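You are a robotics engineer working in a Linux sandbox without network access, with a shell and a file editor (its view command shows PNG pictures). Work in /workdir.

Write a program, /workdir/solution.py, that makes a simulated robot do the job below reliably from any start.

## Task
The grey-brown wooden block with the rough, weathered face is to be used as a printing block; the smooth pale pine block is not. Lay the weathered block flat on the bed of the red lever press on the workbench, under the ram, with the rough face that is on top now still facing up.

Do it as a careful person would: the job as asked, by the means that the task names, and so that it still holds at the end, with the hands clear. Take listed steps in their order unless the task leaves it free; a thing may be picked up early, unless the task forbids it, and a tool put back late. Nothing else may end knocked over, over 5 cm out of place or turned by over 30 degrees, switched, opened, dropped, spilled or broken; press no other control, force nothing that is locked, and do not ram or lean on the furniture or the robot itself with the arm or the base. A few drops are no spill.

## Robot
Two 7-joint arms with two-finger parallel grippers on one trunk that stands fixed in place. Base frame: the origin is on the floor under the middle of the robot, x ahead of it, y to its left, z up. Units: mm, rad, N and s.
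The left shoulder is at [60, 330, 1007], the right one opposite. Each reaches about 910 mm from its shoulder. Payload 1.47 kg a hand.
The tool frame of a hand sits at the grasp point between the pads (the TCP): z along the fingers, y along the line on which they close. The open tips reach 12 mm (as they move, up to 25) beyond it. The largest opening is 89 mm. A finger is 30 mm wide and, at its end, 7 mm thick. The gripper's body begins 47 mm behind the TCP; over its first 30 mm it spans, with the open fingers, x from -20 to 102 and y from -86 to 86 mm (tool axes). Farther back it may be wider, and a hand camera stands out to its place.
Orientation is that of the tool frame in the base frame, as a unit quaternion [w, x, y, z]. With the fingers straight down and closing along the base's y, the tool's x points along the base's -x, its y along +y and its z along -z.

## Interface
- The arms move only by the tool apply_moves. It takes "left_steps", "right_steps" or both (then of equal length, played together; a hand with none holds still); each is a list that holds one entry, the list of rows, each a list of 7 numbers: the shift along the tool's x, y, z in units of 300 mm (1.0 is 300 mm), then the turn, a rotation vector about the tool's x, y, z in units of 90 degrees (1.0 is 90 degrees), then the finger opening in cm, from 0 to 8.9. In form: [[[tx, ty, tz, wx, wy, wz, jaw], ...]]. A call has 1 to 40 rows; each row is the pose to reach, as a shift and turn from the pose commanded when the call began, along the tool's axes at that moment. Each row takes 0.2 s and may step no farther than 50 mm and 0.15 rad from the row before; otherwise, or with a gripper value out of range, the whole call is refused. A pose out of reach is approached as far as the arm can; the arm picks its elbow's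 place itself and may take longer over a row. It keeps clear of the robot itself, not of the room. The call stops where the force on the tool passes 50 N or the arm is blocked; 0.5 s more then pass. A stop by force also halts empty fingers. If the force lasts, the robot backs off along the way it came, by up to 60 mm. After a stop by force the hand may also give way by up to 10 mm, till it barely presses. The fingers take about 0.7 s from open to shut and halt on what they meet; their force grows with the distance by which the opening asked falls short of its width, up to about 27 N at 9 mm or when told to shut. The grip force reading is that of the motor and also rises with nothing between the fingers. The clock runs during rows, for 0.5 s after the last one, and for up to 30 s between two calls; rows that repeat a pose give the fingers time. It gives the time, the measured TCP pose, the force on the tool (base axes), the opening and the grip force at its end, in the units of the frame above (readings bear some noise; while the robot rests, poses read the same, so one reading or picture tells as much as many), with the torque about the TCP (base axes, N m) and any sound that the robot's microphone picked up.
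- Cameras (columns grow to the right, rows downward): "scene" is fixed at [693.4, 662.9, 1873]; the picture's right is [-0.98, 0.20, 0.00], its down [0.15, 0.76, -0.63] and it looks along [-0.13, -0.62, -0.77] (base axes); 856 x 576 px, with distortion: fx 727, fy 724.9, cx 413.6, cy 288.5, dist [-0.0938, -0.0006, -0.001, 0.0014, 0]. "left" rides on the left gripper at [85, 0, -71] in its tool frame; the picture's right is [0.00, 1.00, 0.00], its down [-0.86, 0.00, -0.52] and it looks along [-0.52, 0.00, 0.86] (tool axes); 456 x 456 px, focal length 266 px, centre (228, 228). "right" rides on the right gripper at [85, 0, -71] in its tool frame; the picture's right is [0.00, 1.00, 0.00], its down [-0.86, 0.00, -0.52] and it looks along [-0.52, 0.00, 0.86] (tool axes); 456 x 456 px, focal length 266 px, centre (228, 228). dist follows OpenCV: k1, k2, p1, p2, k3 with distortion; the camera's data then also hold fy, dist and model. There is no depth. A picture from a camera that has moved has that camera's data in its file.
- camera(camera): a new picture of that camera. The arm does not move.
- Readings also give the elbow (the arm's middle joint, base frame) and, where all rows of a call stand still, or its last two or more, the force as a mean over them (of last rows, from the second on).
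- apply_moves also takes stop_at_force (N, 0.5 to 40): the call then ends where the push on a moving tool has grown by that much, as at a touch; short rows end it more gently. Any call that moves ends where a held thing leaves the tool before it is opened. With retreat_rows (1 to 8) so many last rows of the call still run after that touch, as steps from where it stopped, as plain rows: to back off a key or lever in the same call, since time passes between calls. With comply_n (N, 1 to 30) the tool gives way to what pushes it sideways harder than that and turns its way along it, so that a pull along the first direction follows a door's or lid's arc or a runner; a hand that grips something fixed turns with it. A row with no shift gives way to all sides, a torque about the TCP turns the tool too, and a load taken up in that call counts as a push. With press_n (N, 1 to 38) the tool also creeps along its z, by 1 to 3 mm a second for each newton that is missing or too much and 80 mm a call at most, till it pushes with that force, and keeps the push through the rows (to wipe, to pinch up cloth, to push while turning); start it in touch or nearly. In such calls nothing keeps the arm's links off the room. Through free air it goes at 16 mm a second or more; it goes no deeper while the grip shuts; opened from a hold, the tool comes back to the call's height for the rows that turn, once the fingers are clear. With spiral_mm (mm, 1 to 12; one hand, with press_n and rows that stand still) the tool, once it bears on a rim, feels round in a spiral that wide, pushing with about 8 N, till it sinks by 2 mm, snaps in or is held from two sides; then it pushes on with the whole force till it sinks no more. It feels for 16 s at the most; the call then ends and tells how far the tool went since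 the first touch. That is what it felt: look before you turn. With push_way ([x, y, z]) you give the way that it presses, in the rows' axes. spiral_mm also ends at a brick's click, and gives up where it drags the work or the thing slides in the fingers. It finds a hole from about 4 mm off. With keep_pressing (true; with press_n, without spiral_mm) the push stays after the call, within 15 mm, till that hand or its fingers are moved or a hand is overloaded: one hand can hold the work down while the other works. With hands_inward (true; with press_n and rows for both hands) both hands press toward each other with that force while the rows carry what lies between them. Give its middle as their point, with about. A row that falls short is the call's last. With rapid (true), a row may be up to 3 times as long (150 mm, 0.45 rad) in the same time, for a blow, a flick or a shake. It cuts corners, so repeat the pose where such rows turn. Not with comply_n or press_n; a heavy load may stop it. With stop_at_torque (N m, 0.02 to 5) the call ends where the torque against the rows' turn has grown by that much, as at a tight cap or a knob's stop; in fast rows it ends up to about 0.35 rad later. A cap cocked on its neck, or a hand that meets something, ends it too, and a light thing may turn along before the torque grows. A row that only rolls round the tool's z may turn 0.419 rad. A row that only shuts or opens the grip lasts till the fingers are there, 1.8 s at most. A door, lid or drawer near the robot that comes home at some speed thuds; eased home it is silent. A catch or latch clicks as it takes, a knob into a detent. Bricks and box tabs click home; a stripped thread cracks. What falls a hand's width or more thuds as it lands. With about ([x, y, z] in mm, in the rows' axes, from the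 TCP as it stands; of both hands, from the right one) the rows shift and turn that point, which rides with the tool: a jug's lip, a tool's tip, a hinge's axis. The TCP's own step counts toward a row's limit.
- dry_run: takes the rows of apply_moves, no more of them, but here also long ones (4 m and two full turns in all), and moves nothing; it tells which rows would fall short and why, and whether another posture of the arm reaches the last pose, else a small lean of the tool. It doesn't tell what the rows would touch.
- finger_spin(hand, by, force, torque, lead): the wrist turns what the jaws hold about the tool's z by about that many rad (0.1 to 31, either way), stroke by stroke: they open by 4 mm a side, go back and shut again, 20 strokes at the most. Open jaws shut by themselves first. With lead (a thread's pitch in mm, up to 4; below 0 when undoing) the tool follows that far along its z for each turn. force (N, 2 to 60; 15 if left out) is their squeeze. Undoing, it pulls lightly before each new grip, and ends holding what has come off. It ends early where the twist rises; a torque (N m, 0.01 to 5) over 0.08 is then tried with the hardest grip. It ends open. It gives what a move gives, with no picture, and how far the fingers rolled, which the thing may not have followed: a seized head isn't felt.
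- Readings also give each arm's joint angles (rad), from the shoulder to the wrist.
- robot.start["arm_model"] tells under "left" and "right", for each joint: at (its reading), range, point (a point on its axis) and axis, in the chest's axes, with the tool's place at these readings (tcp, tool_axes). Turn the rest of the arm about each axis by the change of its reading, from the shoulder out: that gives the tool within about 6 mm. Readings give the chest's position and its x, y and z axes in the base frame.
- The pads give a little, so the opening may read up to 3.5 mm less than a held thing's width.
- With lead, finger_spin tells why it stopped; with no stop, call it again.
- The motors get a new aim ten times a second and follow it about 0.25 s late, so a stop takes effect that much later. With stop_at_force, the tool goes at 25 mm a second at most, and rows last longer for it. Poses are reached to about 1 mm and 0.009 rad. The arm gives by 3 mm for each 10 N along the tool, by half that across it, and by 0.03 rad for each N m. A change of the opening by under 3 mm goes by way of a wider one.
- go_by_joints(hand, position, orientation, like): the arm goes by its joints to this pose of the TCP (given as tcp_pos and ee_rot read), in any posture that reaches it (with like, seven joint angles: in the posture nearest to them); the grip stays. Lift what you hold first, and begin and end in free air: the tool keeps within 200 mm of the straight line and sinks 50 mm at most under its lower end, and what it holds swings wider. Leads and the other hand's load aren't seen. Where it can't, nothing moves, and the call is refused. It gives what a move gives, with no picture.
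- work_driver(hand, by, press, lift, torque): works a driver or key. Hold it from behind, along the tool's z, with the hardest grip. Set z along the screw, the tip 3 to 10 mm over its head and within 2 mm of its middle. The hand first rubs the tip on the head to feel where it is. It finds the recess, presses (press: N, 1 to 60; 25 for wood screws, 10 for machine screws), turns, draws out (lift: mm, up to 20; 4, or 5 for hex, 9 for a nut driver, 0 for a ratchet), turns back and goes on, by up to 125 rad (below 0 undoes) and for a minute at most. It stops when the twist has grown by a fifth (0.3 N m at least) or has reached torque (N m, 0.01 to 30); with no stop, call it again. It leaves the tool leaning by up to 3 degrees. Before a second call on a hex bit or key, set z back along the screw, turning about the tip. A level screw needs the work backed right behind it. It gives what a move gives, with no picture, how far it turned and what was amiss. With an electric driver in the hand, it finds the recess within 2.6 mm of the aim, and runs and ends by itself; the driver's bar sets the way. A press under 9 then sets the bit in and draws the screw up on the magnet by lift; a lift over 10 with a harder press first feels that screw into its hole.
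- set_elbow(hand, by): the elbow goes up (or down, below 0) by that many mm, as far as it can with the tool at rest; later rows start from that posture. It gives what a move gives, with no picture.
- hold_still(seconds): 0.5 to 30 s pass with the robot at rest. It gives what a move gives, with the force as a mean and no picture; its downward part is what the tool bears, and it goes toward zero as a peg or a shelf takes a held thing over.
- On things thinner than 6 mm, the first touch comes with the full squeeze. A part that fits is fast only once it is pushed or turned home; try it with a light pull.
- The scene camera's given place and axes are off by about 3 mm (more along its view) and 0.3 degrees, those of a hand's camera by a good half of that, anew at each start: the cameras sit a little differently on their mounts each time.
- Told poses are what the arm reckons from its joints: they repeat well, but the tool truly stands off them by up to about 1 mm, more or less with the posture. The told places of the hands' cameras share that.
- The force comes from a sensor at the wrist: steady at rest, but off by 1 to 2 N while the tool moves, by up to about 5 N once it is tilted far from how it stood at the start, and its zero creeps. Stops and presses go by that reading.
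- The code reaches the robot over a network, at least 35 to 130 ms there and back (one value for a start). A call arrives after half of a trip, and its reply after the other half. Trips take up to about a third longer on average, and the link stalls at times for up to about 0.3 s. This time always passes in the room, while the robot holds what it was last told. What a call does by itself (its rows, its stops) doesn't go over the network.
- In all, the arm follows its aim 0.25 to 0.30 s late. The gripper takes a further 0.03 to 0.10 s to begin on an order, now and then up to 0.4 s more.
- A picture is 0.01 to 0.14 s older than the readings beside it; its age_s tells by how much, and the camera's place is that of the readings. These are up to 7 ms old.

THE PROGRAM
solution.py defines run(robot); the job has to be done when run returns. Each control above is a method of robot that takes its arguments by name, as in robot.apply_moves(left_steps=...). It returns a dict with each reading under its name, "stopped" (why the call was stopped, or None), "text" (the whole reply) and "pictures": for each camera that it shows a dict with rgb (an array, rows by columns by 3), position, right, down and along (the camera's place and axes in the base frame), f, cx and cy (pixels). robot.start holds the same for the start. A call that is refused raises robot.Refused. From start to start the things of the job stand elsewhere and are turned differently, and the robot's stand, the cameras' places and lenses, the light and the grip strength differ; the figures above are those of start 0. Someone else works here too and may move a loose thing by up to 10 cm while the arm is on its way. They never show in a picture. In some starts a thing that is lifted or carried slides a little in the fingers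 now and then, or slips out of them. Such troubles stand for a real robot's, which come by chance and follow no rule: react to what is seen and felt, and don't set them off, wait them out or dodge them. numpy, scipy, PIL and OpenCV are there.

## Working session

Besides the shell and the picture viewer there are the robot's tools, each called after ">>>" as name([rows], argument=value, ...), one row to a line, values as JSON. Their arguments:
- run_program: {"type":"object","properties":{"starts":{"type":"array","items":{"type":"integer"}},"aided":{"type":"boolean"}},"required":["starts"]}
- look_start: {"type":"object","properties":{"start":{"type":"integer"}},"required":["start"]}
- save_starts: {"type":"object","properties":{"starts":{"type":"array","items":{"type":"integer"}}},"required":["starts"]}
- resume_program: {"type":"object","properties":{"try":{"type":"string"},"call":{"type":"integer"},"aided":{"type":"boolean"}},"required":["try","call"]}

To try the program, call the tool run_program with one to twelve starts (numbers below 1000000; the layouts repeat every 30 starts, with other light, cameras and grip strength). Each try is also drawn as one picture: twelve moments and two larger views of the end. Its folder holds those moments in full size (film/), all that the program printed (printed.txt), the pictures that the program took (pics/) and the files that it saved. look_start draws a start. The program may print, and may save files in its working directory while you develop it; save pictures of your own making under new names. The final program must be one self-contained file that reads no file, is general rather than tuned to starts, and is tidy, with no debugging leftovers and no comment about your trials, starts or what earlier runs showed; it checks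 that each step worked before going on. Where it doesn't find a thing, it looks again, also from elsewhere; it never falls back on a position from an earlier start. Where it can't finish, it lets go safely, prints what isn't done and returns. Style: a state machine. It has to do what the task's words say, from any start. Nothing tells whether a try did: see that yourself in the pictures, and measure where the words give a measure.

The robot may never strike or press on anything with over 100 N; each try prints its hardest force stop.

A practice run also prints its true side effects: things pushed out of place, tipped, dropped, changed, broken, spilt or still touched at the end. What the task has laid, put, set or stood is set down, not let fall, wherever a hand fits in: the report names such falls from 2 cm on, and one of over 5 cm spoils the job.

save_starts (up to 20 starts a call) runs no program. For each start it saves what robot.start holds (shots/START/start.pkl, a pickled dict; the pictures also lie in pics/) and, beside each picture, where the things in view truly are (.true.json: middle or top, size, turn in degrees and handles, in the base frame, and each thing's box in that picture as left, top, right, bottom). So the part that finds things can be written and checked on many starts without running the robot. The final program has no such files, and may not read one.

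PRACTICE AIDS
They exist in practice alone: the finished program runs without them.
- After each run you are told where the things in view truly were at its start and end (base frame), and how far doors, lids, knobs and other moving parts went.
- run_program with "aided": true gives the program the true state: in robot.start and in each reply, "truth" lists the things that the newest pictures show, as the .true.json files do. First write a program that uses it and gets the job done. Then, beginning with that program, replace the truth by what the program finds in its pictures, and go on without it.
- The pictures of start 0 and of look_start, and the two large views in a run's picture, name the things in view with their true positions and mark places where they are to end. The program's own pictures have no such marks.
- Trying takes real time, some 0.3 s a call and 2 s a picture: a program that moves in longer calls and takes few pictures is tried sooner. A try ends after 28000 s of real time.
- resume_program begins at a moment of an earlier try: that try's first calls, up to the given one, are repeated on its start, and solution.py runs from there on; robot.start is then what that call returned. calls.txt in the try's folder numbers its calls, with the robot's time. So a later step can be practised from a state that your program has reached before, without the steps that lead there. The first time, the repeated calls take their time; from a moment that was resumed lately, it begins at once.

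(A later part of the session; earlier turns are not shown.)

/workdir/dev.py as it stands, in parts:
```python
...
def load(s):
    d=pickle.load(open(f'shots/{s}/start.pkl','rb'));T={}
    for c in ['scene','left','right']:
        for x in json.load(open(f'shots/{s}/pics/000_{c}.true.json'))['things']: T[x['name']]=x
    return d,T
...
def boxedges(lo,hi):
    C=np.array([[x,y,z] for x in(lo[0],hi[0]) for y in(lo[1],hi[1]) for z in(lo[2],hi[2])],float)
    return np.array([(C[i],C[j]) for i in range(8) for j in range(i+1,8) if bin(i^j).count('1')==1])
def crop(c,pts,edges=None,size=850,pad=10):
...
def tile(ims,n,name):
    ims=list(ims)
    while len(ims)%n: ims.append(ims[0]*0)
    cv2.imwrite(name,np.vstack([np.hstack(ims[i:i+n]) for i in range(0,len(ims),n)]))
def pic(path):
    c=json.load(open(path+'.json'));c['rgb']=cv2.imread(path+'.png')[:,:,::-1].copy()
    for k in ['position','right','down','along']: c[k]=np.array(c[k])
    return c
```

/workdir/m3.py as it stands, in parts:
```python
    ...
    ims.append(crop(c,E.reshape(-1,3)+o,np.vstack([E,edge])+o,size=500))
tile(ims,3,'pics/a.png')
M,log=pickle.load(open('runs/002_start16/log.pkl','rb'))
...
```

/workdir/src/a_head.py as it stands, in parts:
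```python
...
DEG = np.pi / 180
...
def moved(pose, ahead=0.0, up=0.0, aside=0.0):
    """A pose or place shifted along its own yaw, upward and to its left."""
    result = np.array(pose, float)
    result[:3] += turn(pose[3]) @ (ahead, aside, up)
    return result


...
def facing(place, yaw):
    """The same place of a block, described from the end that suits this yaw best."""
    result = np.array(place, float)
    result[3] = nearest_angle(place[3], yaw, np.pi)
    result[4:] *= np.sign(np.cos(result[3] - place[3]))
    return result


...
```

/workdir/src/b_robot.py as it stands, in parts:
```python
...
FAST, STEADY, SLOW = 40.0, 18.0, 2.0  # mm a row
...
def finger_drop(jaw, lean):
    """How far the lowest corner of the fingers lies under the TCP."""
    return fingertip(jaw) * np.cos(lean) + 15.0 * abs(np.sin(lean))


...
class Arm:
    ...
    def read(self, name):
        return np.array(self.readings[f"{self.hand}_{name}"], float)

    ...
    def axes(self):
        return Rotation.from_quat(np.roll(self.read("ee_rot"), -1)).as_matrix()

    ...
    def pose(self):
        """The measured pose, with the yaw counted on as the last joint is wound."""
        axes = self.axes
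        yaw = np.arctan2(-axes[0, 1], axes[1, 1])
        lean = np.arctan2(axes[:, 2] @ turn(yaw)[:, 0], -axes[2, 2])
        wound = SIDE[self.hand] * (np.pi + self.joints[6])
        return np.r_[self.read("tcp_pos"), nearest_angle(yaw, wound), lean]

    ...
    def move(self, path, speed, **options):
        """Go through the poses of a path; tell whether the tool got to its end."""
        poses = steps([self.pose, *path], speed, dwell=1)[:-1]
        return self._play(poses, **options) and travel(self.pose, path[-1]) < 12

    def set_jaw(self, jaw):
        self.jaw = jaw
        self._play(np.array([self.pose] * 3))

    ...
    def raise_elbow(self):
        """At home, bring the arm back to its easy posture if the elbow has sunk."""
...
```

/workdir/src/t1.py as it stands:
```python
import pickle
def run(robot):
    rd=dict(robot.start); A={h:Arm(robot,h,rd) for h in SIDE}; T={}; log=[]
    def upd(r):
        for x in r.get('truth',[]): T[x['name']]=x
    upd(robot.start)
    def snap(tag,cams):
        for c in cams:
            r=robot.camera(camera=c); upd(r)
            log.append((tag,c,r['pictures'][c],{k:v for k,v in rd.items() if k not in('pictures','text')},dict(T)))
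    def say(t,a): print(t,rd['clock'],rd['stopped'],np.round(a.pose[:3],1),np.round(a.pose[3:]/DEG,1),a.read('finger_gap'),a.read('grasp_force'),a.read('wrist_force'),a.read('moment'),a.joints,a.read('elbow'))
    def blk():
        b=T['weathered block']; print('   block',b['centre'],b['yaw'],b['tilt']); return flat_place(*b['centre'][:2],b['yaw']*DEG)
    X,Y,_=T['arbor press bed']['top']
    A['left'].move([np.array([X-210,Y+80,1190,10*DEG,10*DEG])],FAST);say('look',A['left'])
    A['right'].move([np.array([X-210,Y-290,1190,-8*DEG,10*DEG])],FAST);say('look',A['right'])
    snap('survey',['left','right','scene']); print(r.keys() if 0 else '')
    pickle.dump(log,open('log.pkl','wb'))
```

>>> run_program(starts=[0,1,2,3,4,5,6,7,8,9], aided=true)

```text
start 0: the program ran to its end; ended at 4 s after 5 calls; force stops 0; side effects: none; picture: runs/003_start0/film.png
truly, at the start (base frame, mm): weathered block middle [739.0, -180.0, 874.0], turned 70.0 degrees; arbor press bed top [770.0, 50.0, 890.0], turned -90.0 degrees; arbor press ram middle [770.0, 50.0, 1073.0], slid to -0.0 (shut 0.0, open 65.0); arbor press lever middle [769.0, 8.0, 1230.0], turned to -0.0 degrees (shut 0.0, open 80.0); vice jaw middle [583.0, -500.0, 937.0], slid to 0.0 (shut 0.0, open 33.0)
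truly, at the end (base frame, mm): weathered block middle [739.0, -180.0, 874.0], turned 70.0 degrees; arbor press bed top [770.0, 50.0, 890.0], turned -90.0 degrees; arbor press lever middle [769.0, 8.0, 1230.0], turned to -0.0 degrees (shut 0.0, open 80.0); arbor press ram middle [770.0, 50.0, 1073.0], slid to -0.0 (shut 0.0, open 65.0); vice jaw middle [583.0, -500.0, 937.0], slid to 0.0 (shut 0.0, open 33.0); steel block middle [827.0, -270.0, 890.0], turned 98.0 degrees; vice handle middle [491.0, -500.0, 859.0], turned to 0.0 degrees (shut 0.0, open 1980.0); eyelet press lever middle [754.0, 508.0, 1118.0], turned to -0.0 degrees (shut 0.0, open 70.0); pine offcut middle [857.0, 230.0, 874.0], turned -180.0 degrees
truly, parts that move: arbor press ram slides from 0 (shut) to 65 (open) mm: -0 at the start, -0 to -0 on the way, -0 at the end; arbor press lever turns from 0 (shut) to 80 (open) degrees: -0 at the start, -0 to -0 on the way, -0 at the end; vice jaw slides from 0 (shut) to 33 (open) mm: 0 at the start, 0 to 0 on the way, 0 at the end; vice handle turns from 0 (shut) to 1980 (open) degrees: 0 at the start, 0 to 0 on the way, 0 at the end; eyelet press lever turns from 0 (shut) to 70 (open) degrees: -0 at the start, -0 to -0 on the way, -0 at the end
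look 1.8 None [ 559.9  129.8 1190. ] [10.   9.9] 88.7 0.1 [ 0.1 -0.1  0. ] [0.04 0.01 0.  ] [ 0.782  0.194 -0.433  1.215 -0.005  1.6   -2.606] [ 149.  273. 1285.]
look 3.7 None [ 559.9 -240.1 1188.9] [-8. 10.] 88.7 0.0 [-0.1 -0.2  0. ] [ 0.03 -0.03  0.01] [ 0.923  0.051 -0.747  1.401 -0.023  1.539 -2.826] [ 121.  -309.1 1298.1]

start 1: the program ran to its end; ended at 4 s after 5 calls; force stops 0; side effects: none; picture: runs/003_start1/film.png
truly, at the start (base frame, mm): weathered block middle [584.0, -96.0, 874.0], turned 56.0 degrees; arbor press bed top [720.0, 50.0, 890.0], turned -90.0 degrees; arbor press ram middle [720.0, 50.0, 1073.0], slid to -0.0 (shut 0.0, open 65.0); arbor press lever middle [719.0, 8.0, 1230.0], turned to -0.0 degrees (shut 0.0, open 80.0); pine offcut middle [682.0, 230.0, 874.0], turned -180.0 degrees; steel block middle [652.0, -270.0, 890.0], turned 98.0 degrees
truly, at the end (base frame, mm): weathered block middle [584.0, -96.0, 874.0], turned 56.0 degrees; arbor press bed top [720.0, 50.0, 890.0], turned -90.0 degrees; arbor press lever middle [719.0, 8.0, 1230.0], turned to -0.0 degrees (shut 0.0, open 80.0); arbor press ram middle [720.0, 50.0, 1073.0], slid to -0.0 (shut 0.0, open 65.0); steel block middle [652.0, -270.0, 890.0], turned 98.0 degrees; vice jaw middle [533.0, -500.0, 937.0], slid to 0.0 (shut 0.0, open 33.0); pine offcut middle [682.0, 230.0, 874.0], turned -180.0 degrees; vice handle middle [441.0, -500.0, 859.0], turned to 0.0 degrees (shut 0.0, open 1980.0); eyelet press lever middle [704.0, 508.0, 1118.0], turned to -0.0 degrees (shut 0.0, open 70.0)
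truly, parts that move: arbor press ram slides from 0 (shut) to 65 (open) mm: -0 at the start, -0 to -0 on the way, -0 at the end; arbor press lever turns from 0 (shut) to 80 (open) degrees: -0 at the start, -0 to -0 on the way, -0 at the end; eyelet press lever turns from 0 (shut) to 70 (open) degrees: -0 at the start, -0 to -0 on the way, -0 at the end; vice jaw slides from 0 (shut) to 33 (open) mm: 0 at the start, 0 to 0 on the way, 0 at the end; vice handle turns from 0 (shut) to 1980 (open) degrees: 0 at the start, 0 to 0 on the way, 0 at the end
look 1.8 None [ 509.8  130.  1189.4] [ 9.9 10. ] 88.8 0.0 [0.  0.  0.2] [-0.02  0.02  0.  ] [ 1.026e+00  2.000e-03 -5.550e-01  1.438e+00 -1.060e-01  1.564e+00
 -2.503e+00] [ 106.9  305.9 1299.9]
look 3.6 None [ 510.5 -240.7 1190.2] [-7.9 10. ] 88.8 0.1 [-0.5  0.6  0.2] [-0.09 -0.07 -0.01] [ 0.871 -0.162 -0.56   1.588 -0.161  1.534 -2.7  ] [  79.1 -351.  1303. ]

start 2: the program ran to its end; ended at 5 s after 5 calls; force stops 0; side effects: none; picture: runs/003_start2/film.png
truly, at the start (base frame, mm): weathered block middle [560.0, 79.0, 874.0], turned 60.0 degrees; arbor press bed top [720.0, 100.0, 890.0], turned -90.0 degrees; steel block middle [570.0, -220.0, 890.0], turned 98.0 degrees; pine offcut middle [600.0, 280.0, 874.0], turned -180.0 degrees; arbor press ram middle [720.0, 100.0, 1073.0], slid to -0.0 (shut 0.0, open 65.0); vice jaw middle [533.0, -450.0, 937.0], slid to 0.0 (shut 0.0, open 33.0); arbor press lever middle [719.0, 58.0, 1230.0], turned to -0.0 degrees (shut 0.0, open 80.0); vice handle middle [441.0, -450.0, 859.0], turned to 0.0 degrees (shut 0.0, open 1980.0)
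truly, at the end (base frame, mm): weathered block middle [560.0, 79.0, 874.0], turned 60.0 degrees; arbor press bed top [720.0, 100.0, 890.0], turned -90.0 degrees; arbor press lever middle [719.0, 58.0, 1230.0], turned to -0.0 degrees (shut 0.0, open 80.0); arbor press ram middle [720.0, 100.0, 1073.0], slid to -0.0 (shut 0.0, open 65.0); steel block middle [570.0, -220.0, 890.0], turned 98.0 degrees; pine offcut middle [600.0, 280.0, 874.0], turned -180.0 degrees; vice jaw middle [533.0, -450.0, 937.0], slid to 0.0 (shut 0.0, open 33.0); vice handle middle [441.0, -450.0, 859.0], turned to 0.0 degrees (shut 0.0, open 1980.0); eyelet press lever middle [704.0, 558.0, 1118.0], turned to -0.0 degrees (shut 0.0, open 70.0)
truly, parts that move: arbor press ram slides from 0 (shut) to 65 (open) mm: -0 at the start, -0 to -0 on the way, -0 at the end; vice jaw slides from 0 (shut) to 33 (open) mm: 0 at the start, 0 to 0 on the way, 0 at the end; arbor press lever turns from 0 (shut) to 80 (open) degrees: -0 at the start, -0 to -0 on the way, -0 at the end; vice handle turns from 0 (shut) to 1980 (open) degrees: 0 at the start, 0 to 0 on the way, 0 at the end; eyelet press lever turns from 0 (shut) to 70 (open) degrees: -0 at the start, -0 to -0 on the way, -0 at the end
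look 2.5 None [ 510.1  180.6 1190.2] [ 9.8 10. ] 88.8 0.1 [0.1 0.3 0.3] [-0.03  0.01  0.  ] [ 1.758 -0.241 -1.176  1.506 -0.342  1.595 -2.426] [ 117.   369.8 1296. ]
look 4.1 None [ 509.5 -190.5 1189.8] [-8.1  9.9] 88.8 0.0 [-0.1  0.3  0. ] [-0.03 -0.01 -0.02] [ 0.895 -0.101 -0.508  1.538 -0.136  1.543 -2.621] [  89.9 -333.  1302.8]

start 3: the program ran to its end; ended at 5 s after 5 calls; force stops 0; side effects: none; picture: runs/003_start3/film.png
truly, at the start (base frame, mm): weathered block middle [760.0, -167.0, 874.0], turned -141.0 degrees; arbor press bed top [820.0, 200.0, 890.0], turned -90.0 degrees; vice handle middle [541.0, -350.0, 859.0], turned to 0.0 degrees (shut 0.0, open 1980.0); vice jaw middle [633.0, -350.0, 937.0], slid to 0.0 (shut 0.0, open 33.0)
truly, at the end (base frame, mm): weathered block middle [760.0, -167.0, 874.0], turned -141.0 degrees; arbor press bed top [820.0, 200.0, 890.0], turned -90.0 degrees; arbor press lever middle [819.0, 158.0, 1230.0], turned to -0.0 degrees (shut 0.0, open 80.0); arbor press ram middle [820.0, 200.0, 1073.0], slid to -0.0 (shut 0.0, open 65.0); vice jaw middle [633.0, -350.0, 937.0], slid to 0.0 (shut 0.0, open 33.0); steel block middle [861.0, -120.0, 890.0], turned 98.0 degrees; vice handle middle [541.0, -350.0, 859.0], turned to 0.0 degrees (shut 0.0, open 1980.0); eyelet press lever middle [804.0, 658.0, 1118.0], turned to -0.0 degrees (shut 0.0, open 70.0); pine offcut middle [891.0, 380.0, 874.0], turned -180.0 degrees
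truly, parts that move: vice handle turns from 0 (shut) to 1980 (open) degrees: 0 at the start, 0 to 0 on the way, 0 at the end; vice jaw slides from 0 (shut) to 33 (open) mm: 0 at the start, 0 to 0 on the way, 0 at the end; arbor press lever turns from 0 (shut) to 80 (open) degrees: -0 at the start, -0 to -0 on the way, -0 at the end; arbor press ram slides from 0 (shut) to 65 (open) mm: -0 at the start, -0 to -0 on the way, -0 at the end; eyelet press lever turns from 0 (shut) to 70 (open) degrees: -0 at the start, -0 to -0 on the way, -0 at the end
look 2.4 None [ 610.5  279.9 1190.4] [10.  10.1] 88.8 0.0 [-0.1  0.1 -0.3] [ 0.01 -0.01  0.  ] [ 0.813  0.309 -0.937  1.171  0.232  1.602 -3.018] [ 172.   273.1 1276.9]
look 4.4 None [ 610.1  -90.  1189.8] [-8.1 10. ] 88.8 0.1 [0.3 0.3 0.6] [-0.05  0.06 -0.01] [ 0.846  0.653 -0.984  0.679  0.517  1.827 -2.787] [ 225.9 -208.3 1221.9]

start 4: the program ran to its end; ended at 4 s after 5 calls; force stops 0; side effects: none; picture: runs/003_start4/film.png
truly, at the start (base frame, mm): weathered block middle [630.0, 21.0, 874.0], turned -180.0 degrees; arbor press bed top [720.0, 150.0, 890.0], turned -90.0 degrees; steel block middle [620.0, -139.0, 890.0], turned 98.0 degrees; arbor press ram middle [720.0, 150.0, 1073.0], slid to -0.0 (shut 0.0, open 65.0); arbor press lever middle [719.0, 108.0, 1230.0], turned to -0.0 degrees (shut 0.0, open 80.0); vice jaw middle [533.0, -400.0, 937.0], slid to 0.0 (shut 0.0, open 33.0); pine offcut middle [650.0, 361.0, 874.0], turned -180.0 degrees; vice handle middle [441.0, -400.0, 859.0], turned to 0.0 degrees (shut 0.0, open 1980.0)
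truly, at the end (base frame, mm): weathered block middle [630.0, 21.0, 874.0], turned -180.0 degrees; arbor press bed top [720.0, 150.0, 890.0], turned -90.0 degrees; arbor press lever middle [719.0, 108.0, 1230.0], turned to -0.0 degrees (shut 0.0, open 80.0); arbor press ram middle [720.0, 150.0, 1073.0], slid to -0.0 (shut 0.0, open 65.0); steel block middle [620.0, -139.0, 890.0], turned 98.0 degrees; vice jaw middle [533.0, -400.0, 937.0], slid to 0.0 (shut 0.0, open 33.0); pine offcut middle [650.0, 361.0, 874.0], turned -180.0 degrees; vice handle middle [441.0, -400.0, 859.0], turned to 0.0 degrees (shut 0.0, open 1980.0); eyelet press lever middle [704.0, 608.0, 1118.0], turned to -0.0 degrees (shut 0.0, open 70.0)
truly, parts that move: arbor press ram slides from 0 (shut) to 65 (open) mm: -0 at the start, -0 to -0 on the way, -0 at the end; arbor press lever turns from 0 (shut) to 80 (open) degrees: -0 at the start, -0 to -0 on the way, -0 at the end; vice jaw slides from 0 (shut) to 33 (open) mm: 0 at the start, 0 to 0 on the way, 0 at the end; vice handle turns from 0 (shut) to 1980 (open) degrees: 0 at the start, 0 to 0 on the way, 0 at the end; eyelet press lever turns from 0 (shut) to 70 (open) degrees: -0 at the start, -0 to -0 on the way, -0 at the end
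look 1.5 None [ 510.3  229.8 1190.7] [10. 10.] 88.8 0.1 [ 0.7 -0.3  0.1] [0.04 0.11 0.03] [ 1.73  -0.414 -1.103  1.55  -0.494  1.644 -2.398] [ 122.1  417.9 1285. ]
look 3.1 None [ 510.  -140.3 1189.8] [-8.2  9.9] 88.8 0.1 [ 0.3 -0.2  0.2] [0.03 0.05 0.01] [ 0.873 -0.016 -0.419  1.456 -0.105  1.559 -2.552] [ 104.  -310.8 1301.1]

start 5: the program ran to its end; ended at 4 s after 5 calls; force stops 0; side effects: none; picture: runs/003_start5/film.png
truly, at the start (base frame, mm): weathered block middle [617.0, -265.0, 874.0], turned -90.0 degrees; arbor press bed top [720.0, 50.0, 890.0], turned -90.0 degrees; arbor press ram middle [720.0, 50.0, 1073.0], slid to -0.0 (shut 0.0, open 65.0); vice jaw middle [533.0, -500.0, 937.0], slid to 0.0 (shut 0.0, open 33.0); vice handle middle [441.0, -500.0, 859.0], turned to 0.0 degrees (shut 0.0, open 1980.0); arbor press lever middle [719.0, 8.0, 1230.0], turned to -0.0 degrees (shut 0.0, open 80.0); steel block middle [688.0, -270.0, 890.0], turned 98.0 degrees; pine offcut middle [718.0, 230.0, 874.0], turned -180.0 degrees
truly, at the end (base frame, mm): weathered block middle [617.0, -265.0, 874.0], turned -90.0 degrees; arbor press bed top [720.0, 50.0, 890.0], turned -90.0 degrees; arbor press lever middle [719.0, 8.0, 1230.0], turned to -0.0 degrees (shut 0.0, open 80.0); arbor press ram middle [720.0, 50.0, 1073.0], slid to -0.0 (shut 0.0, open 65.0); steel block middle [688.0, -270.0, 890.0], turned 98.0 degrees; vice jaw middle [533.0, -500.0, 937.0], slid to 0.0 (shut 0.0, open 33.0); pine offcut middle [718.0, 230.0, 874.0], turned -180.0 degrees; vice handle middle [441.0, -500.0, 859.0], turned to 0.0 degrees (shut 0.0, open 1980.0); eyelet press lever middle [704.0, 508.0, 1118.0], turned to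 -0.0 degrees (shut 0.0, open 70.0)
truly, parts that move: arbor press ram slides from 0 (shut) to 65 (open) mm: -0 at the start, -0 to -0 on the way, -0 at the end; vice jaw slides from 0 (shut) to 33 (open) mm: 0 at the start, 0 to 0 on the way, 0 at the end; vice handle turns from 0 (shut) to 1980 (open) degrees: 0 at the start, 0 to 0 on the way, 0 at the end; arbor press lever turns from 0 (shut) to 80 (open) degrees: -0 at the start, -0 to -0 on the way, -0 at the end; eyelet press lever turns from 0 (shut) to 70 (open) degrees: -0 at the start, -0 to -0 on the way, -0 at the end
look 1.6 None [ 509.6  130.2 1190.6] [ 9.9 10. ] 88.8 0.1 [-0.3 -0.1  0.1] [ 0.   -0.01 -0.01] [ 0.489  0.    -0.019  1.436 -0.101  1.562 -2.508] [ 107.   306.1 1300. ]
look 3.2 None [ 510.4 -239.7 1190.4] [-8.   9.9] 88.8 0.1 [-0.5  0.   0.2] [ 0.   -0.06 -0.01] [ 1.457 -0.288 -0.993  1.574 -0.339  1.58  -2.562] [  96.9 -389.9 1295.9]

start 6: the program ran to its end; ended at 3 s after 5 calls; force stops 0; side effects: none; picture: runs/003_start6/film.png
truly, at the start (base frame, mm): weathered block middle [570.0, -161.0, 874.0], turned 97.0 degrees; arbor press bed top [720.0, 100.0, 890.0], turned -90.0 degrees; arbor press ram middle [720.0, 100.0, 1073.0], slid to -0.0 (shut 0.0, open 65.0); arbor press lever middle [719.0, 58.0, 1230.0], turned to -0.0 degrees (shut 0.0, open 80.0); steel block middle [658.0, -220.0, 890.0], turned 98.0 degrees; vice jaw middle [533.0, -450.0, 937.0], slid to 0.0 (shut 0.0, open 33.0); vice handle middle [441.0, -450.0, 859.0], turned to 0.0 degrees (shut 0.0, open 1980.0); pine offcut middle [688.0, 280.0, 874.0], turned 180.0 degrees
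truly, at the end (base frame, mm): weathered block middle [570.0, -161.0, 874.0], turned 97.0 degrees; arbor press bed top [720.0, 100.0, 890.0], turned -90.0 degrees; arbor press lever middle [719.0, 58.0, 1230.0], turned to -0.0 degrees (shut 0.0, open 80.0); arbor press ram middle [720.0, 100.0, 1073.0], slid to -0.0 (shut 0.0, open 65.0); steel block middle [658.0, -220.0, 890.0], turned 98.0 degrees; vice jaw middle [533.0, -450.0, 937.0], slid to 0.0 (shut 0.0, open 33.0); pine offcut middle [688.0, 280.0, 874.0], turned 180.0 degrees; vice handle middle [441.0, -450.0, 859.0], turned to 0.0 degrees (shut 0.0, open 1980.0); eyelet press lever middle [705.0, 558.0, 1118.0], turned to -0.0 degrees (shut 0.0, open 70.0)
truly, parts that move: arbor press ram slides from 0 (shut) to 65 (open) mm: -0 at the start, -0 to -0 on the way, -0 at the end; arbor press lever turns from 0 (shut) to 80 (open) degrees: -0 at the start, -0 to -0 on the way, -0 at the end; vice jaw slides from 0 (shut) to 33 (open) mm: 0 at the start, 0 to 0 on the way, 0 at the end; vice handle turns from 0 (shut) to 1980 (open) degrees: 0 at the start, 0 to 0 on the way, 0 at the end; eyelet press lever turns from 0 (shut) to 70 (open) degrees: -0 at the start, -0 to -0 on the way, -0 at the end
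look 1.6 None [ 510.   180.  1189.6] [ 9.9 10. ] 88.8 0.1 [-0.2 -0.3 -0.4] [ 0.04 -0.05  0.01] [ 0.876 -0.082 -0.473  1.522 -0.131  1.545 -2.574] [  92.9  327.9 1303.2]
look 3.1 None [ 510.3 -190.6 1190.3] [-7.8  9.9] 88.8 0.0 [-0.2 -0.1 -0.5] [ 0.   -0.05  0.  ] [ 0.908 -0.098 -0.518  1.532 -0.138  1.545 -2.625] [  90.9 -333.1 1303. ]

start 7: the program ran to its end; ended at 5 s after 5 calls; force stops 0; side effects: none; picture: runs/003_start7/film.png
truly, at the start (base frame, mm): weathered block middle [819.0, -173.0, 874.0], turned -66.0 degrees; arbor press bed top [770.0, 50.0, 890.0], turned -90.0 degrees; arbor press ram middle [770.0, 50.0, 1073.0], slid to -0.0 (shut 0.0, open 65.0); arbor press lever middle [769.0, 8.0, 1230.0], turned to -0.0 degrees (shut 0.0, open 80.0); vice handle middle [491.0, -500.0, 859.0], turned to 0.0 degrees (shut 0.0, open 1980.0); vice jaw middle [583.0, -500.0, 937.0], slid to 0.0 (shut 0.0, open 33.0); steel block middle [712.0, -270.0, 890.0], turned 98.0 degrees
truly, at the end (base frame, mm): weathered block middle [819.0, -173.0, 874.0], turned -66.0 degrees; arbor press bed top [770.0, 50.0, 890.0], turned -90.0 degrees; arbor press lever middle [769.0, 8.0, 1230.0], turned to -0.0 degrees (shut 0.0, open 80.0); arbor press ram middle [770.0, 50.0, 1073.0], slid to -0.0 (shut 0.0, open 65.0); steel block middle [712.0, -270.0, 890.0], turned 98.0 degrees; vice jaw middle [583.0, -500.0, 937.0], slid to 0.0 (shut 0.0, open 33.0); pine offcut middle [742.0, 230.0, 874.0], turned 180.0 degrees; vice handle middle [491.0, -500.0, 859.0], turned to 0.0 degrees (shut 0.0, open 1980.0); eyelet press lever middle [755.0, 508.0, 1118.0], turned to -0.0 degrees (shut 0.0, open 70.0)
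truly, parts that move: arbor press ram slides from 0 (shut) to 65 (open) mm: -0 at the start, -0 to -0 on the way, -0 at the end; arbor press lever turns from 0 (shut) to 80 (open) degrees: -0 at the start, -0 to -0 on the way, -0 at the end; vice handle turns from 0 (shut) to 1980 (open) degrees: 0 at the start, 0 to 0 on the way, 0 at the end; vice jaw slides from 0 (shut) to 33 (open) mm: 0 at the start, 0 to 0 on the way, 0 at the end; eyelet press lever turns from 0 (shut) to 70 (open) degrees: -0 at the start, -0 to -0 on the way, -0 at the end
look 2.4 None [ 558.5  129.4 1190.5] [10.   9.9] 88.9 0.1 [0.  0.1 0. ] [-0.02  0.   -0.01] [ 0.695  0.183 -0.323  1.218 -0.031  1.6   -2.59 ] [ 149.1  277.  1285.9]
look 4.4 None [ 560.2 -239.7 1189.7] [-8.   9.8] 88.9 0.1 [-0.6  0.7 -0.8] [-0.09 -0.11 -0.01] [ 0.977  0.061 -0.812  1.393 -0.009  1.545 -2.834] [ 122. -307. 1297.]

start 8: the program ran to its end; ended at 4 s after 5 calls; force stops 0; side effects: none; picture: runs/003_start8/film.png
truly, at the start (base frame, mm): weathered block middle [750.0, -178.0, 874.0], turned 139.0 degrees; arbor press bed top [720.0, 100.0, 890.0], turned -90.0 degrees; arbor press ram middle [720.0, 100.0, 1073.0], slid to -0.0 (shut 0.0, open 65.0); arbor press lever middle [719.0, 58.0, 1230.0], turned to -0.0 degrees (shut 0.0, open 80.0); steel block middle [620.0, -268.0, 890.0], turned 98.0 degrees; vice jaw middle [533.0, -450.0, 937.0], slid to 0.0 (shut 0.0, open 33.0); pine offcut middle [650.0, 232.0, 874.0], turned 180.0 degrees; vice handle middle [441.0, -450.0, 859.0], turned to 0.0 degrees (shut 0.0, open 1980.0)
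truly, at the end (base frame, mm): weathered block middle [750.0, -178.0, 874.0], turned 139.0 degrees; arbor press bed top [720.0, 100.0, 890.0], turned -90.0 degrees; arbor press lever middle [719.0, 58.0, 1230.0], turned to -0.0 degrees (shut 0.0, open 80.0); arbor press ram middle [720.0, 100.0, 1073.0], slid to -0.0 (shut 0.0, open 65.0); steel block middle [620.0, -268.0, 890.0], turned 98.0 degrees; pine offcut middle [650.0, 232.0, 874.0], turned 180.0 degrees; vice jaw middle [533.0, -450.0, 937.0], slid to 0.0 (shut 0.0, open 33.0); vice handle middle [441.0, -450.0, 859.0], turned to 0.0 degrees (shut 0.0, open 1980.0); eyelet press lever middle [705.0, 558.0, 1118.0], turned to -0.0 degrees (shut 0.0, open 70.0)
truly, parts that move: arbor press ram slides from 0 (shut) to 65 (open) mm: -0 at the start, -0 to -0 on the way, -0 at the end; arbor press lever turns from 0 (shut) to 80 (open) degrees: -0 at the start, -0 to -0 on the way, -0 at the end; vice jaw slides from 0 (shut) to 33 (open) mm: 0 at the start, 0 to 0 on the way, 0 at the end; vice handle turns from 0 (shut) to 1980 (open) degrees: 0 at the start, 0 to 0 on the way, 0 at the end; eyelet press lever turns from 0 (shut) to 70 (open) degrees: -0 at the start, -0 to -0 on the way, -0 at the end
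look 1.4 None [ 510.1  179.8 1190.4] [9.8 9.9] 88.8 0.1 [ 0.1 -0.3  0. ] [0.03 0.   0.01] [ 0.565 -0.07  -0.185  1.513 -0.103  1.55  -2.597] [  92.2  321.  1302.9]
look 3.2 None [ 510.1 -190.4 1189.9] [-8.1 10. ] 88.8 0.1 [-0.7  0.4 -0.1] [-0.05 -0.09 -0.01] [ 1.079 -0.11  -0.67   1.534 -0.161  1.546 -2.602] [  92.9 -338.  1303.1]

start 9: the program ran to its end; ended at 4 s after 5 calls; force stops 0; side effects: none; picture: runs/003_start9/film.png
truly, at the start (base frame, mm): weathered block middle [674.0, -63.0, 874.0], turned -112.0 degrees; arbor press bed top [820.0, 100.0, 890.0], turned -90.0 degrees
truly, at the end (base frame, mm): weathered block middle [674.0, -63.0, 874.0], turned -112.0 degrees; arbor press bed top [820.0, 100.0, 890.0], turned -90.0 degrees; arbor press lever middle [819.0, 58.0, 1230.0], turned to -0.0 degrees (shut 0.0, open 80.0); arbor press ram middle [820.0, 100.0, 1073.0], slid to -0.0 (shut 0.0, open 65.0); steel block middle [720.0, -283.0, 890.0], turned 98.0 degrees; pine offcut middle [750.0, 217.0, 874.0], turned 180.0 degrees; vice jaw middle [633.0, -450.0, 937.0], slid to 0.0 (shut 0.0, open 33.0); vice handle middle [541.0, -450.0, 859.0], turned to 0.0 degrees (shut 0.0, open 1980.0); eyelet press lever middle [805.0, 558.0, 1118.0], turned to -0.0 degrees (shut 0.0, open 70.0)
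truly, parts that move: arbor press lever turns from 0 (shut) to 80 (open) degrees: -0 at the start, -0 to -0 on the way, -0 at the end; arbor press ram slides from 0 (shut) to 65 (open) mm: -0 at the start, -0 to -0 on the way, -0 at the end; eyelet press lever turns from 0 (shut) to 70 (open) degrees: -0 at the start, -0 to -0 on the way, -0 at the end; vice jaw slides from 0 (shut) to 33 (open) mm: 0 at the start, 0 to 0 on the way, 0 at the end; vice handle turns from 0 (shut) to 1980 (open) degrees: 0 at the start, 0 to 0 on the way, 0 at the end
look 2.0 None [ 610.1  180.  1190.3] [ 9.8 10. ] 88.8 0.0 [-0.1  0.2  0.1] [-0.04 -0.03  0.  ] [ 0.798  0.382 -0.749  1.028  0.209  1.653 -2.827] [ 187.1  251.  1264.1]
look 4.2 None [ 610.8 -189.6 1188.7] [-8.   9.9] 88.8 0.1 [ 0.   0.1 -0.2] [-0.01  0.   -0.01] [ 0.798  0.37  -0.761  1.054  0.209  1.641 -2.876] [ 185.2 -254.2 1267.1]
```

```bash
cd /workdir; python3 - <<'E'
s=open('src/t1.py').read()
s=s[:s.index("    A['left'].move")]+'''
    a=A['right'];A['left'].move([A['left'].home],FAST)
    b=facing(blk(),0); a.jaw=30; lean=25*DEG
    p=np.r_[b[:2],888+finger_drop(30,lean),0,lean]
    a.move([moved(p,up=80),moved(p,up=8)],FAST);say('over',a)
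    a.move([moved(p,up=-5)],SLOW,stop_at_force=5);say('touch',a);print(rd['text'][:300])
    a.move([moved(a.pose,ahead=-20,aside=-20)],5,press_n=8,push_way=list(a.axes.T@[0,0,-1.]));say('drag',a)
    a.move([moved(a.pose,up=80)],FAST);snap('d',['right','scene'])
    b=facing(blk(),0); lean=35*DEG; a.jaw=76
    up=3.5+finger_drop(56,lean)
    g=moved(np.r_[b[:4],lean],ahead=-40,up=up)
    a.move([moved(g,up=100)],FAST);say('hover',a);snap('hover',['right'])
    a.move([moved(g,up=35)],FAST);a.move([g],5,stop_at_force=8);say('down',a);snap('down',['right'])
    a.set_jaw(42);say('shut',a);snap('shut',['right','scene']);blk()
    a.move([moved(g,up=42)],STEADY);say('lift',a);snap('lift',['right','scene']);blk()
    e=np.array([X-42,Y,890+up,0,lean])
    a.move([moved(e,-135,12)],STEADY);say('entry',a);snap('entry',['right']);blk()
    a.move([moved(e,-25,12),moved(e,0,8)],10);say('in',a);snap('in',['right','scene']);blk()
    a.move([moved(e,0,-5)],SLOW,stop_at_force=4);say('set',a);snap('set',['right']);blk()
    a.set_jaw(76);say('open',a)
    a.move([moved(e,-70,10),moved(e,-120,100)],STEADY);snap('out',['right','scene']);blk()
    a.move([a.home],FAST); a.chain.shoulder=a.chain.shoulder+[0,0,200]; a.raise_elbow();say('home',a);print(rd['text'][-300:])
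    pickle.dump(log,open('log.pkl','wb'))
'''
open('src/t2.py','w').write(s)
E
cat src/a_head.py src/b_robot.py src/t2.py > solution.py
```

```text
(no output)
```

>>> run_program(starts=[4], aided=true)

```text
start 4: the program ran to its end; ended at 34 s after 31 calls; force stops 0; side effects: rough block doesn't lie flat; picture: runs/004_start4/film.png
truly, at the start (base frame, mm): weathered block middle [630.0, 21.0, 874.0], turned -180.0 degrees; arbor press bed top [720.0, 150.0, 890.0], turned -90.0 degrees; steel block middle [620.0, -139.0, 890.0], turned 98.0 degrees; arbor press ram middle [720.0, 150.0, 1073.0], slid to -0.0 (shut 0.0, open 65.0); arbor press lever middle [719.0, 108.0, 1230.0], turned to -0.0 degrees (shut 0.0, open 80.0); vice jaw middle [533.0, -400.0, 937.0], slid to 0.0 (shut 0.0, open 33.0); pine offcut middle [650.0, 361.0, 874.0], turned -180.0 degrees; vice handle middle [441.0, -400.0, 859.0], turned to 0.0 degrees (shut 0.0, open 1980.0)
truly, at the end (base frame, mm): weathered block middle [641.0, 157.0, 894.0], turned -180.0 degrees; arbor press bed top [720.0, 150.0, 890.0], turned -90.0 degrees; vice jaw middle [533.0, -400.0, 937.0], slid to 0.0 (shut 0.0, open 33.0); vice handle middle [441.0, -400.0, 859.0], turned to 0.0 degrees (shut 0.0, open 1980.0); arbor press ram middle [720.0, 150.0, 1073.0], slid to -0.0 (shut 0.0, open 65.0); steel block middle [620.0, -139.0, 890.0], turned 98.0 degrees; arbor press lever middle [719.0, 108.0, 1230.0], turned to -0.0 degrees (shut 0.0, open 80.0); pine offcut middle [650.0, 361.0, 874.0], turned -180.0 degrees
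truly, parts that move: arbor press ram slides from 0 (shut) to 65 (open) mm: -0 at the start, -0 to -0 on the way, -0 at the end; arbor press lever turns from 0 (shut) to 80 (open) degrees: -0 at the start, -0 to -0 on the way, -0 at the end; vice jaw slides from 0 (shut) to 33 (open) mm: 0 at the start, 0 to 0 on the way, 0 at the end; vice handle turns from 0 (shut) to 1980 (open) degrees: 0 at the start, 0 to 0 on the way, 0 at the end; bearing drawer slides from 0 (shut) to 336 (open) mm: 0 at the start, 0 to 0 on the way, 0 at the end; plumbing drawer slides from 0 (shut) to 336 (open) mm: 0 at the start, 0 to 0 on the way, 0 at the end
ow: [37.0, 521.2, 123
drag 8.2 None [611.5   2.8 917.3] [ 0.5 25.5] 29.6 0.7 [2.2 1.  7.4] [0.   0.06 0.04] [ 0.904  0.421 -0.349  1.806 -0.19   0.574 -2.4  ] [ 175.7 -212.2 1254.1]
   block [611.0, 3.0, 874.0] -179.0 0
hover 10.7 None [570.8   3.  990.4] [ 0.8 35.3] 76.5 0.0 [0.6 0.4 0.3] [-0.04  0.11  0.  ] [ 1.038  0.173 -0.407  1.976 -0.55   0.564 -2.096] [ 128.2 -255.9 1286.7]
down 14.1 None [570.9   1.3 889.5] [ 1.3 34.6] 76.5 0.0 [0.1 0.4 0.2] [-0.04  0.06  0.01] [ 1.056  0.346 -0.468  2.063 -0.627  0.325 -1.96 ] [ 151.1 -217.1 1266.9]
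shut 15.7 None [570.9   1.1 889.5] [ 1.3 34.6] 58.0 27.8 [0.  0.3 0.8] [0.01 0.03 0.05] [ 1.056  0.346 -0.468  2.063 -0.627  0.323 -1.96 ] [ 151.1 -217.1 1266.9]
   block [611.0, 2.0, 874.0] -179.0 0
lift 17.2 None [571.1   2.7 931.5] [ 0.6 35. ] 58.0 27.8 [ 0.  -0.1 -0.8] [0.03 0.08 0.03] [ 1.047  0.265 -0.44   2.037 -0.599  0.426 -2.009] [ 141.  -234.9 1276.9]
   block [612.0, 3.0, 916.0] -179.0 0
entry 19.9 None [542.2 149.7 931.5] [ 0.1 35.2] 58.0 28.4 [ 0.5 -0.3 -0.9] [0.03 0.11 0.06] [ 1.173  0.529 -0.349  1.632 -0.489  0.667 -1.908] [ 150.1 -161.1 1235. ]
   block [583.0, 150.0, 911.0] -180.0 7
in 23.6 stopped in row 15 (right hand): the held thing left the tool; the commanded pose is now the measured one [652.1 153.7 942.3] [ 0.3 35. ] 42.0 0.1 [0.  0.6 1.2] [-0.08  0.11 -0.03] [ 0.927  0.796 -0.244  1.171 -0.354  0.771 -2.149] [ 217.2 -141.8 1175.9]
   block [668.0, 158.0, 904.0] -173.0 23
set 25.0 stopped in row 3 (right hand): the force on the tool changed by as much as was asked; the commanded pose now lies on the row's line, as far along as the tool got [652.8 153.7 942.5] [ 0.3 35. ] 42.4 0.1 [-0.3  0.   1.4] [-0.08  0.12 -0.03] [ 0.923  0.799 -0.243  1.164 -0.354  0.773 -2.15 ] [ 218.2 -142.2 1174.8]
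   block [668.0, 158.0, 904.0] -173.0 22
open 26.4 None [652.8 153.6 941.7] [ 0.3 35. ] 76.5 0.0 [0.2 0.2 0.3] [-0.01  0.08  0.01] [ 0.925  0.799 -0.243  1.168 -0.356  0.771 -2.149] [ 218.2 -142.2 1174.8]
   block [641.0, 157.0, 894.0] -180.0 20
home 33.8 None [ 339.9 -300.  1170.7] [-20.1  -0. ] 76.5 0.0 [0.2 0.1 0.3] [-0.02  0.03  0.  ] [ 0.698 -0.646 -0.34   1.97  -0.206  1.78  -2.412] [ -32.8 -431.  1271.1]
0.2, 0.1, 0.3]
right_moment: [-0.02, 0.03, 0.0]
right_finger_gap: 76.5
right_grasp_force: 0.0
right_joint angles: [0.698, -0.646, -0.34, 1.97, -0.206, 1.78, -2.412]
right_elbow: [-32.8, -431.0, 1271.1]
chest position: [0.0, 0.0, 1006.8]
chest axes: [[1.0, 0.0, 0.0], [0.0, 1.0, 0.0], [0.0, 0.0, 1.0]]
```

```bash
cd /workdir; head -c 1500 runs/004_start4/printed.txt; cat > show.py <<'E'
from dev import *
import sys,glob
D=sys.argv[1]; sel=sys.argv[2:]
F=[f for f in sorted(glob.glob(D+'/pics/*.png')) if (not sel and '/000_' not in f) or any('/'+s in f for s in sel)]
ims=[]
for f in F:
    im=cv2.imread(f)
    if 'scene' in f:
        import re
        T=load(int(re.search(r'start(\d+)',D).group(1))%30)[1] if int(re.search(r'start(\d+)',D).group(1))%30<20 else None
        o=np.array(T['arbor press bed']['top'] if T else [750,100,890.])
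        im=crop(pic(f[:-4]),boxedges((-200,-200,-30),(60,60,120)).reshape(-1,3)+o,size=380)
    im=cv2.resize(im,(380,380),interpolation=cv2.INTER_AREA);cv2.putText(im,f.split('/')[-1][:-4],(5,18),0,.6,(0,255,0),2);ims.append(im)
tile(ims,min(5,len(ims)),'pics/a.png')
E
python3 show.py runs/004_start4
```

```text
   block [630.0, 21.0, 874.0] -180.0 0
over 4.2 None [629.9  21.3 925. ] [-0.2 24.8] 29.6 0.1 [-0.1 -0.5  0.7] [0.08 0.03 0.06] [ 0.892  0.503 -0.34   1.653 -0.143  0.661 -2.421] [ 189.  -196.8 1240.1]
touch 6.4 stopped in row 7 (right hand): the force on the tool changed by as much as was asked; the commanded pose now lies on the row's line, as far along as the tool got [629.8  21.6 917.7] [-0.2 25. ] 29.6 0.1 [-0.1 -0.4  0.7] [-0.01  0.03  0.02] [ 0.888  0.506 -0.335  1.67  -0.147  0.634 -2.414] [ 190.2 -196.8 1239.1]
clock: 6.4
left_tcp_pos: [339.8, 299.7, 1170.1]
left_ee_rot: [0.0, -0.17, 0.985, 0.002]
left_wrist_force: [0.1, -0.2, 0.0]
left_moment: [0.03, 0.03, 0.0]
left_finger_gap: 88.8
left_grasp_force: 0.2
left_joint angles: [1.299, -0.843, -0.583, 1.941, -0.454, 1.922, -2.079]
left_elbow: [37.0, 521.2, 123
drag 8.2 None [611.5   2.8 917.3] [ 0.5 25.5] 29.6 0.7 [2.2 1.  7.4] [0.   0.06 0.04] [ 0.904  0.421 -0.349  1.806 -0.19   0.574 -2.4  ] [ 175.7 -212.2 1254.1]
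   block [611.0, 3.0, 874.0] -179.0 0
hover 10.7 None [570.8   3.  990.4] [ 0.8 35.3] 76.5 0.0 [0.6 0.4 0.3] [-0.04  0.11  0.  ] [ 1.038  0.173 -0.407  1.976 -0.55   0.564 -2.096] [ 128.2 -255.9 1286.7]
down 14.1 None [570.9   1.3 889.5] [ 1.3 34.6] 76.5 0.0 [0.1 0.4 0.2] [-0.04  0.06  0.01] [ 1.056  0.346 -0.468  2.063 -0.627  0.325 -1.96 ] [ 151.1 -217.1 1266.9]
shut 15.7 None [570.9   1.1 889.5] [ 1.3 34.6] 58.0 27.8 [0.  0.3 0.8] [0.01 0.03 0.05] [ 1.056  0.346 -0.468  2.063 -0.627  0.323 -1.96 ] [ 151.1
```

View /workdir/pics/a.png

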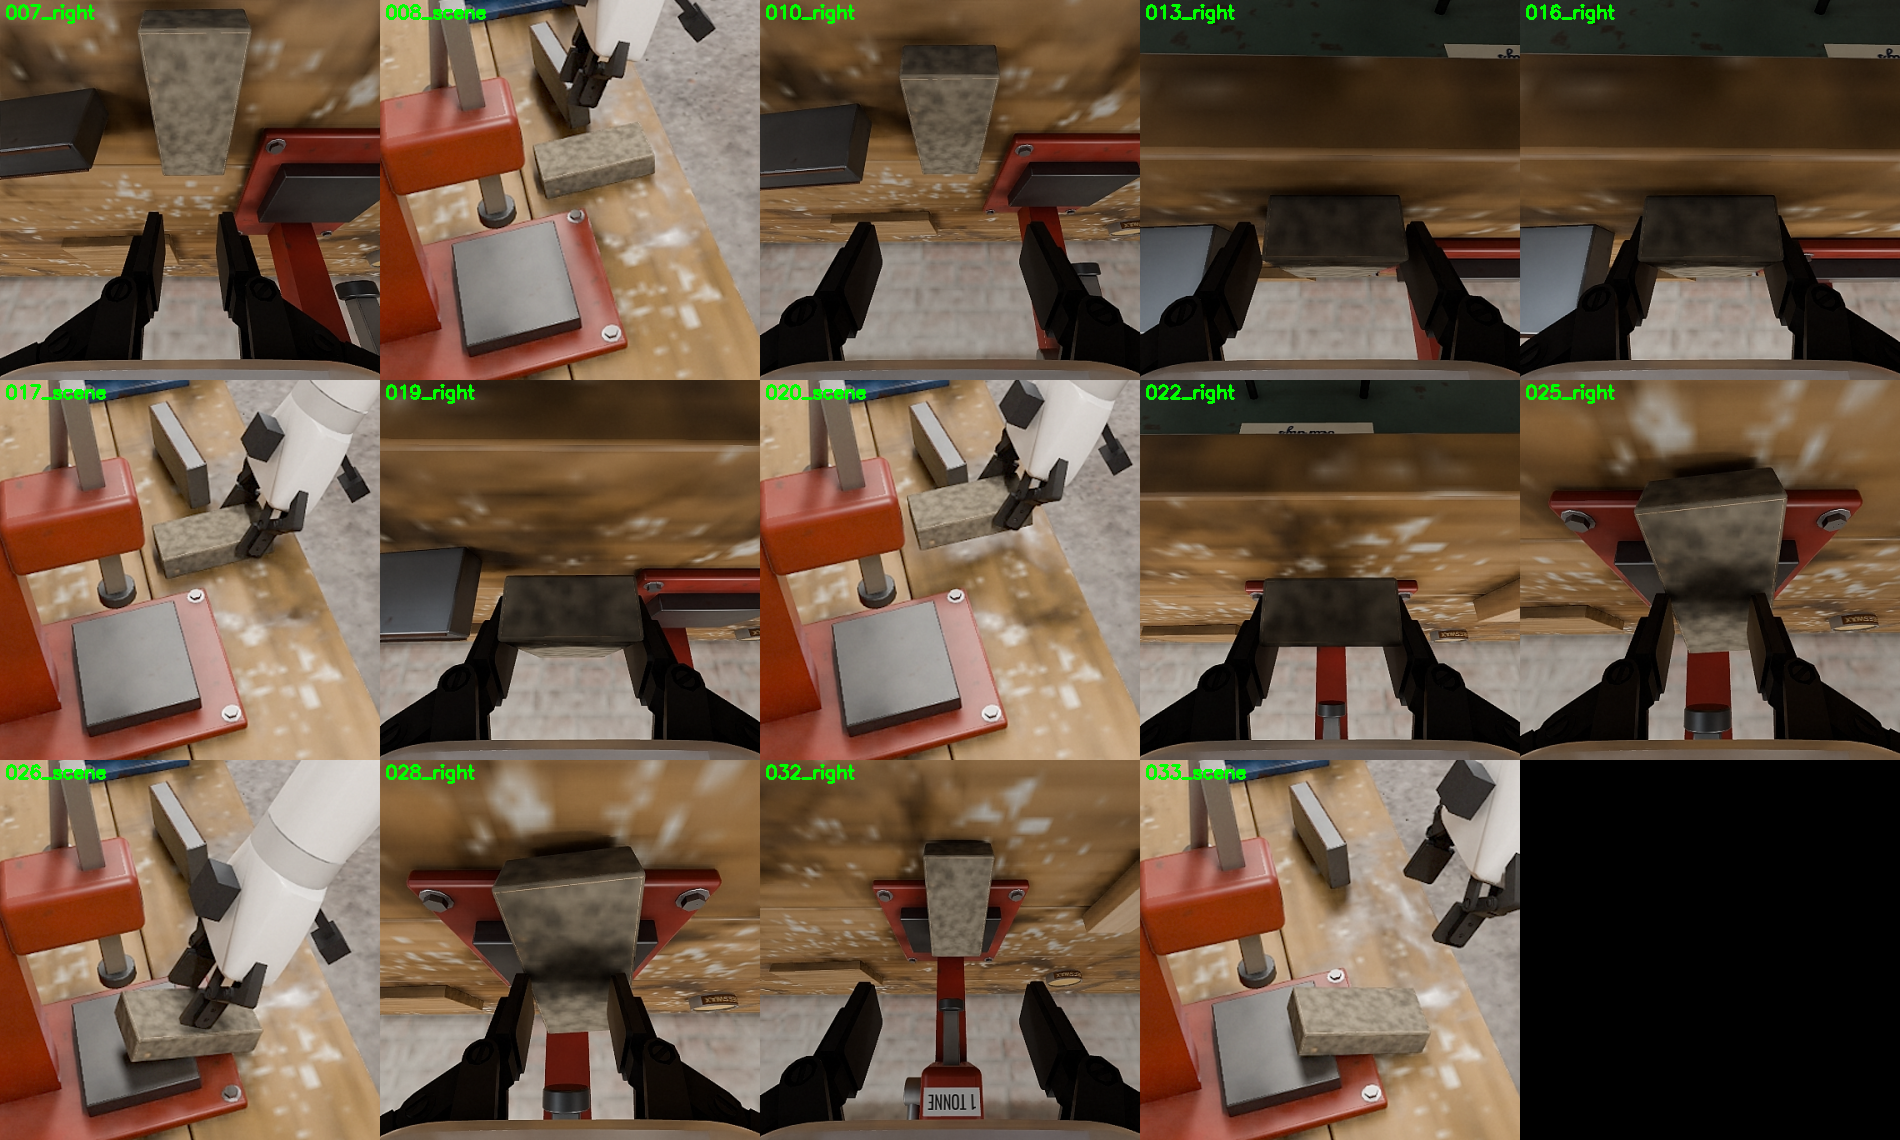

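```bash
cd /workdir; python3 - <<'E'
s=open('src/t1.py').read()
s=s[:s.index("    A['left'].move")]+'''
    a=A['right'];A['left'].move([A['left'].home],FAST)
    def say(t,a):
        upd(rd);b=T['weathered block']
        print(t,rd['clock'],(rd['stopped'] or '')[28:60],np.round(a.pose[:3]).tolist(),'rel',np.round(b['centre']-a.pose[:3]).tolist(),b['yaw'],b['tilt'],a.read('finger_gap'),a.read('grasp_force'),a.read('wrist_force')[2])
    b=facing(blk(),0); lean=35*DEG; a.jaw=76
    up=3+finger_drop(56,lean)
    g=moved(np.r_[b[:4],lean],ahead=-34,up=up)
    a.move([moved(g,up=100)],FAST);snap('hover',['right','scene'])
    b=facing(blk(),0);g=moved(np.r_[b[:4],lean],ahead=-34,up=up)
    a.move([moved(g,up=100),moved(g,up=35)],FAST);a.move([g],5,stop_at_force=8)
    a.set_jaw(42);say('shut',a)
    a.move([moved(g,up=42)],STEADY);say('lift',a)
    e=np.array([X-36,Y,890+up,0,lean]);N=np.array([0,0,0,0,10*DEG])
    a.move([moved(e,-135,12)],STEADY);say('entry',a);snap('entry',['right','scene'])
    a.move([moved(e,-135,20)+N,moved(e,-5,20)+N],STEADY);say('in',a);snap('in',['right','scene'])
    a.move([moved(e,0,8)],10);say('level',a)
    a.move([moved(e,0,-5)],SLOW,stop_at_force=6);say('set',a)
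    a.set_jaw(76)
    a.move([moved(e,-70,10),moved(e,-120,100)],STEADY);snap('out',['right','scene']);blk()
    pickle.dump(log,open('log.pkl','wb'))
'''
open('src/t2.py','w').write(s)
E
cat src/a_head.py src/b_robot.py src/t2.py > solution.py
```

```text
(no output)
```

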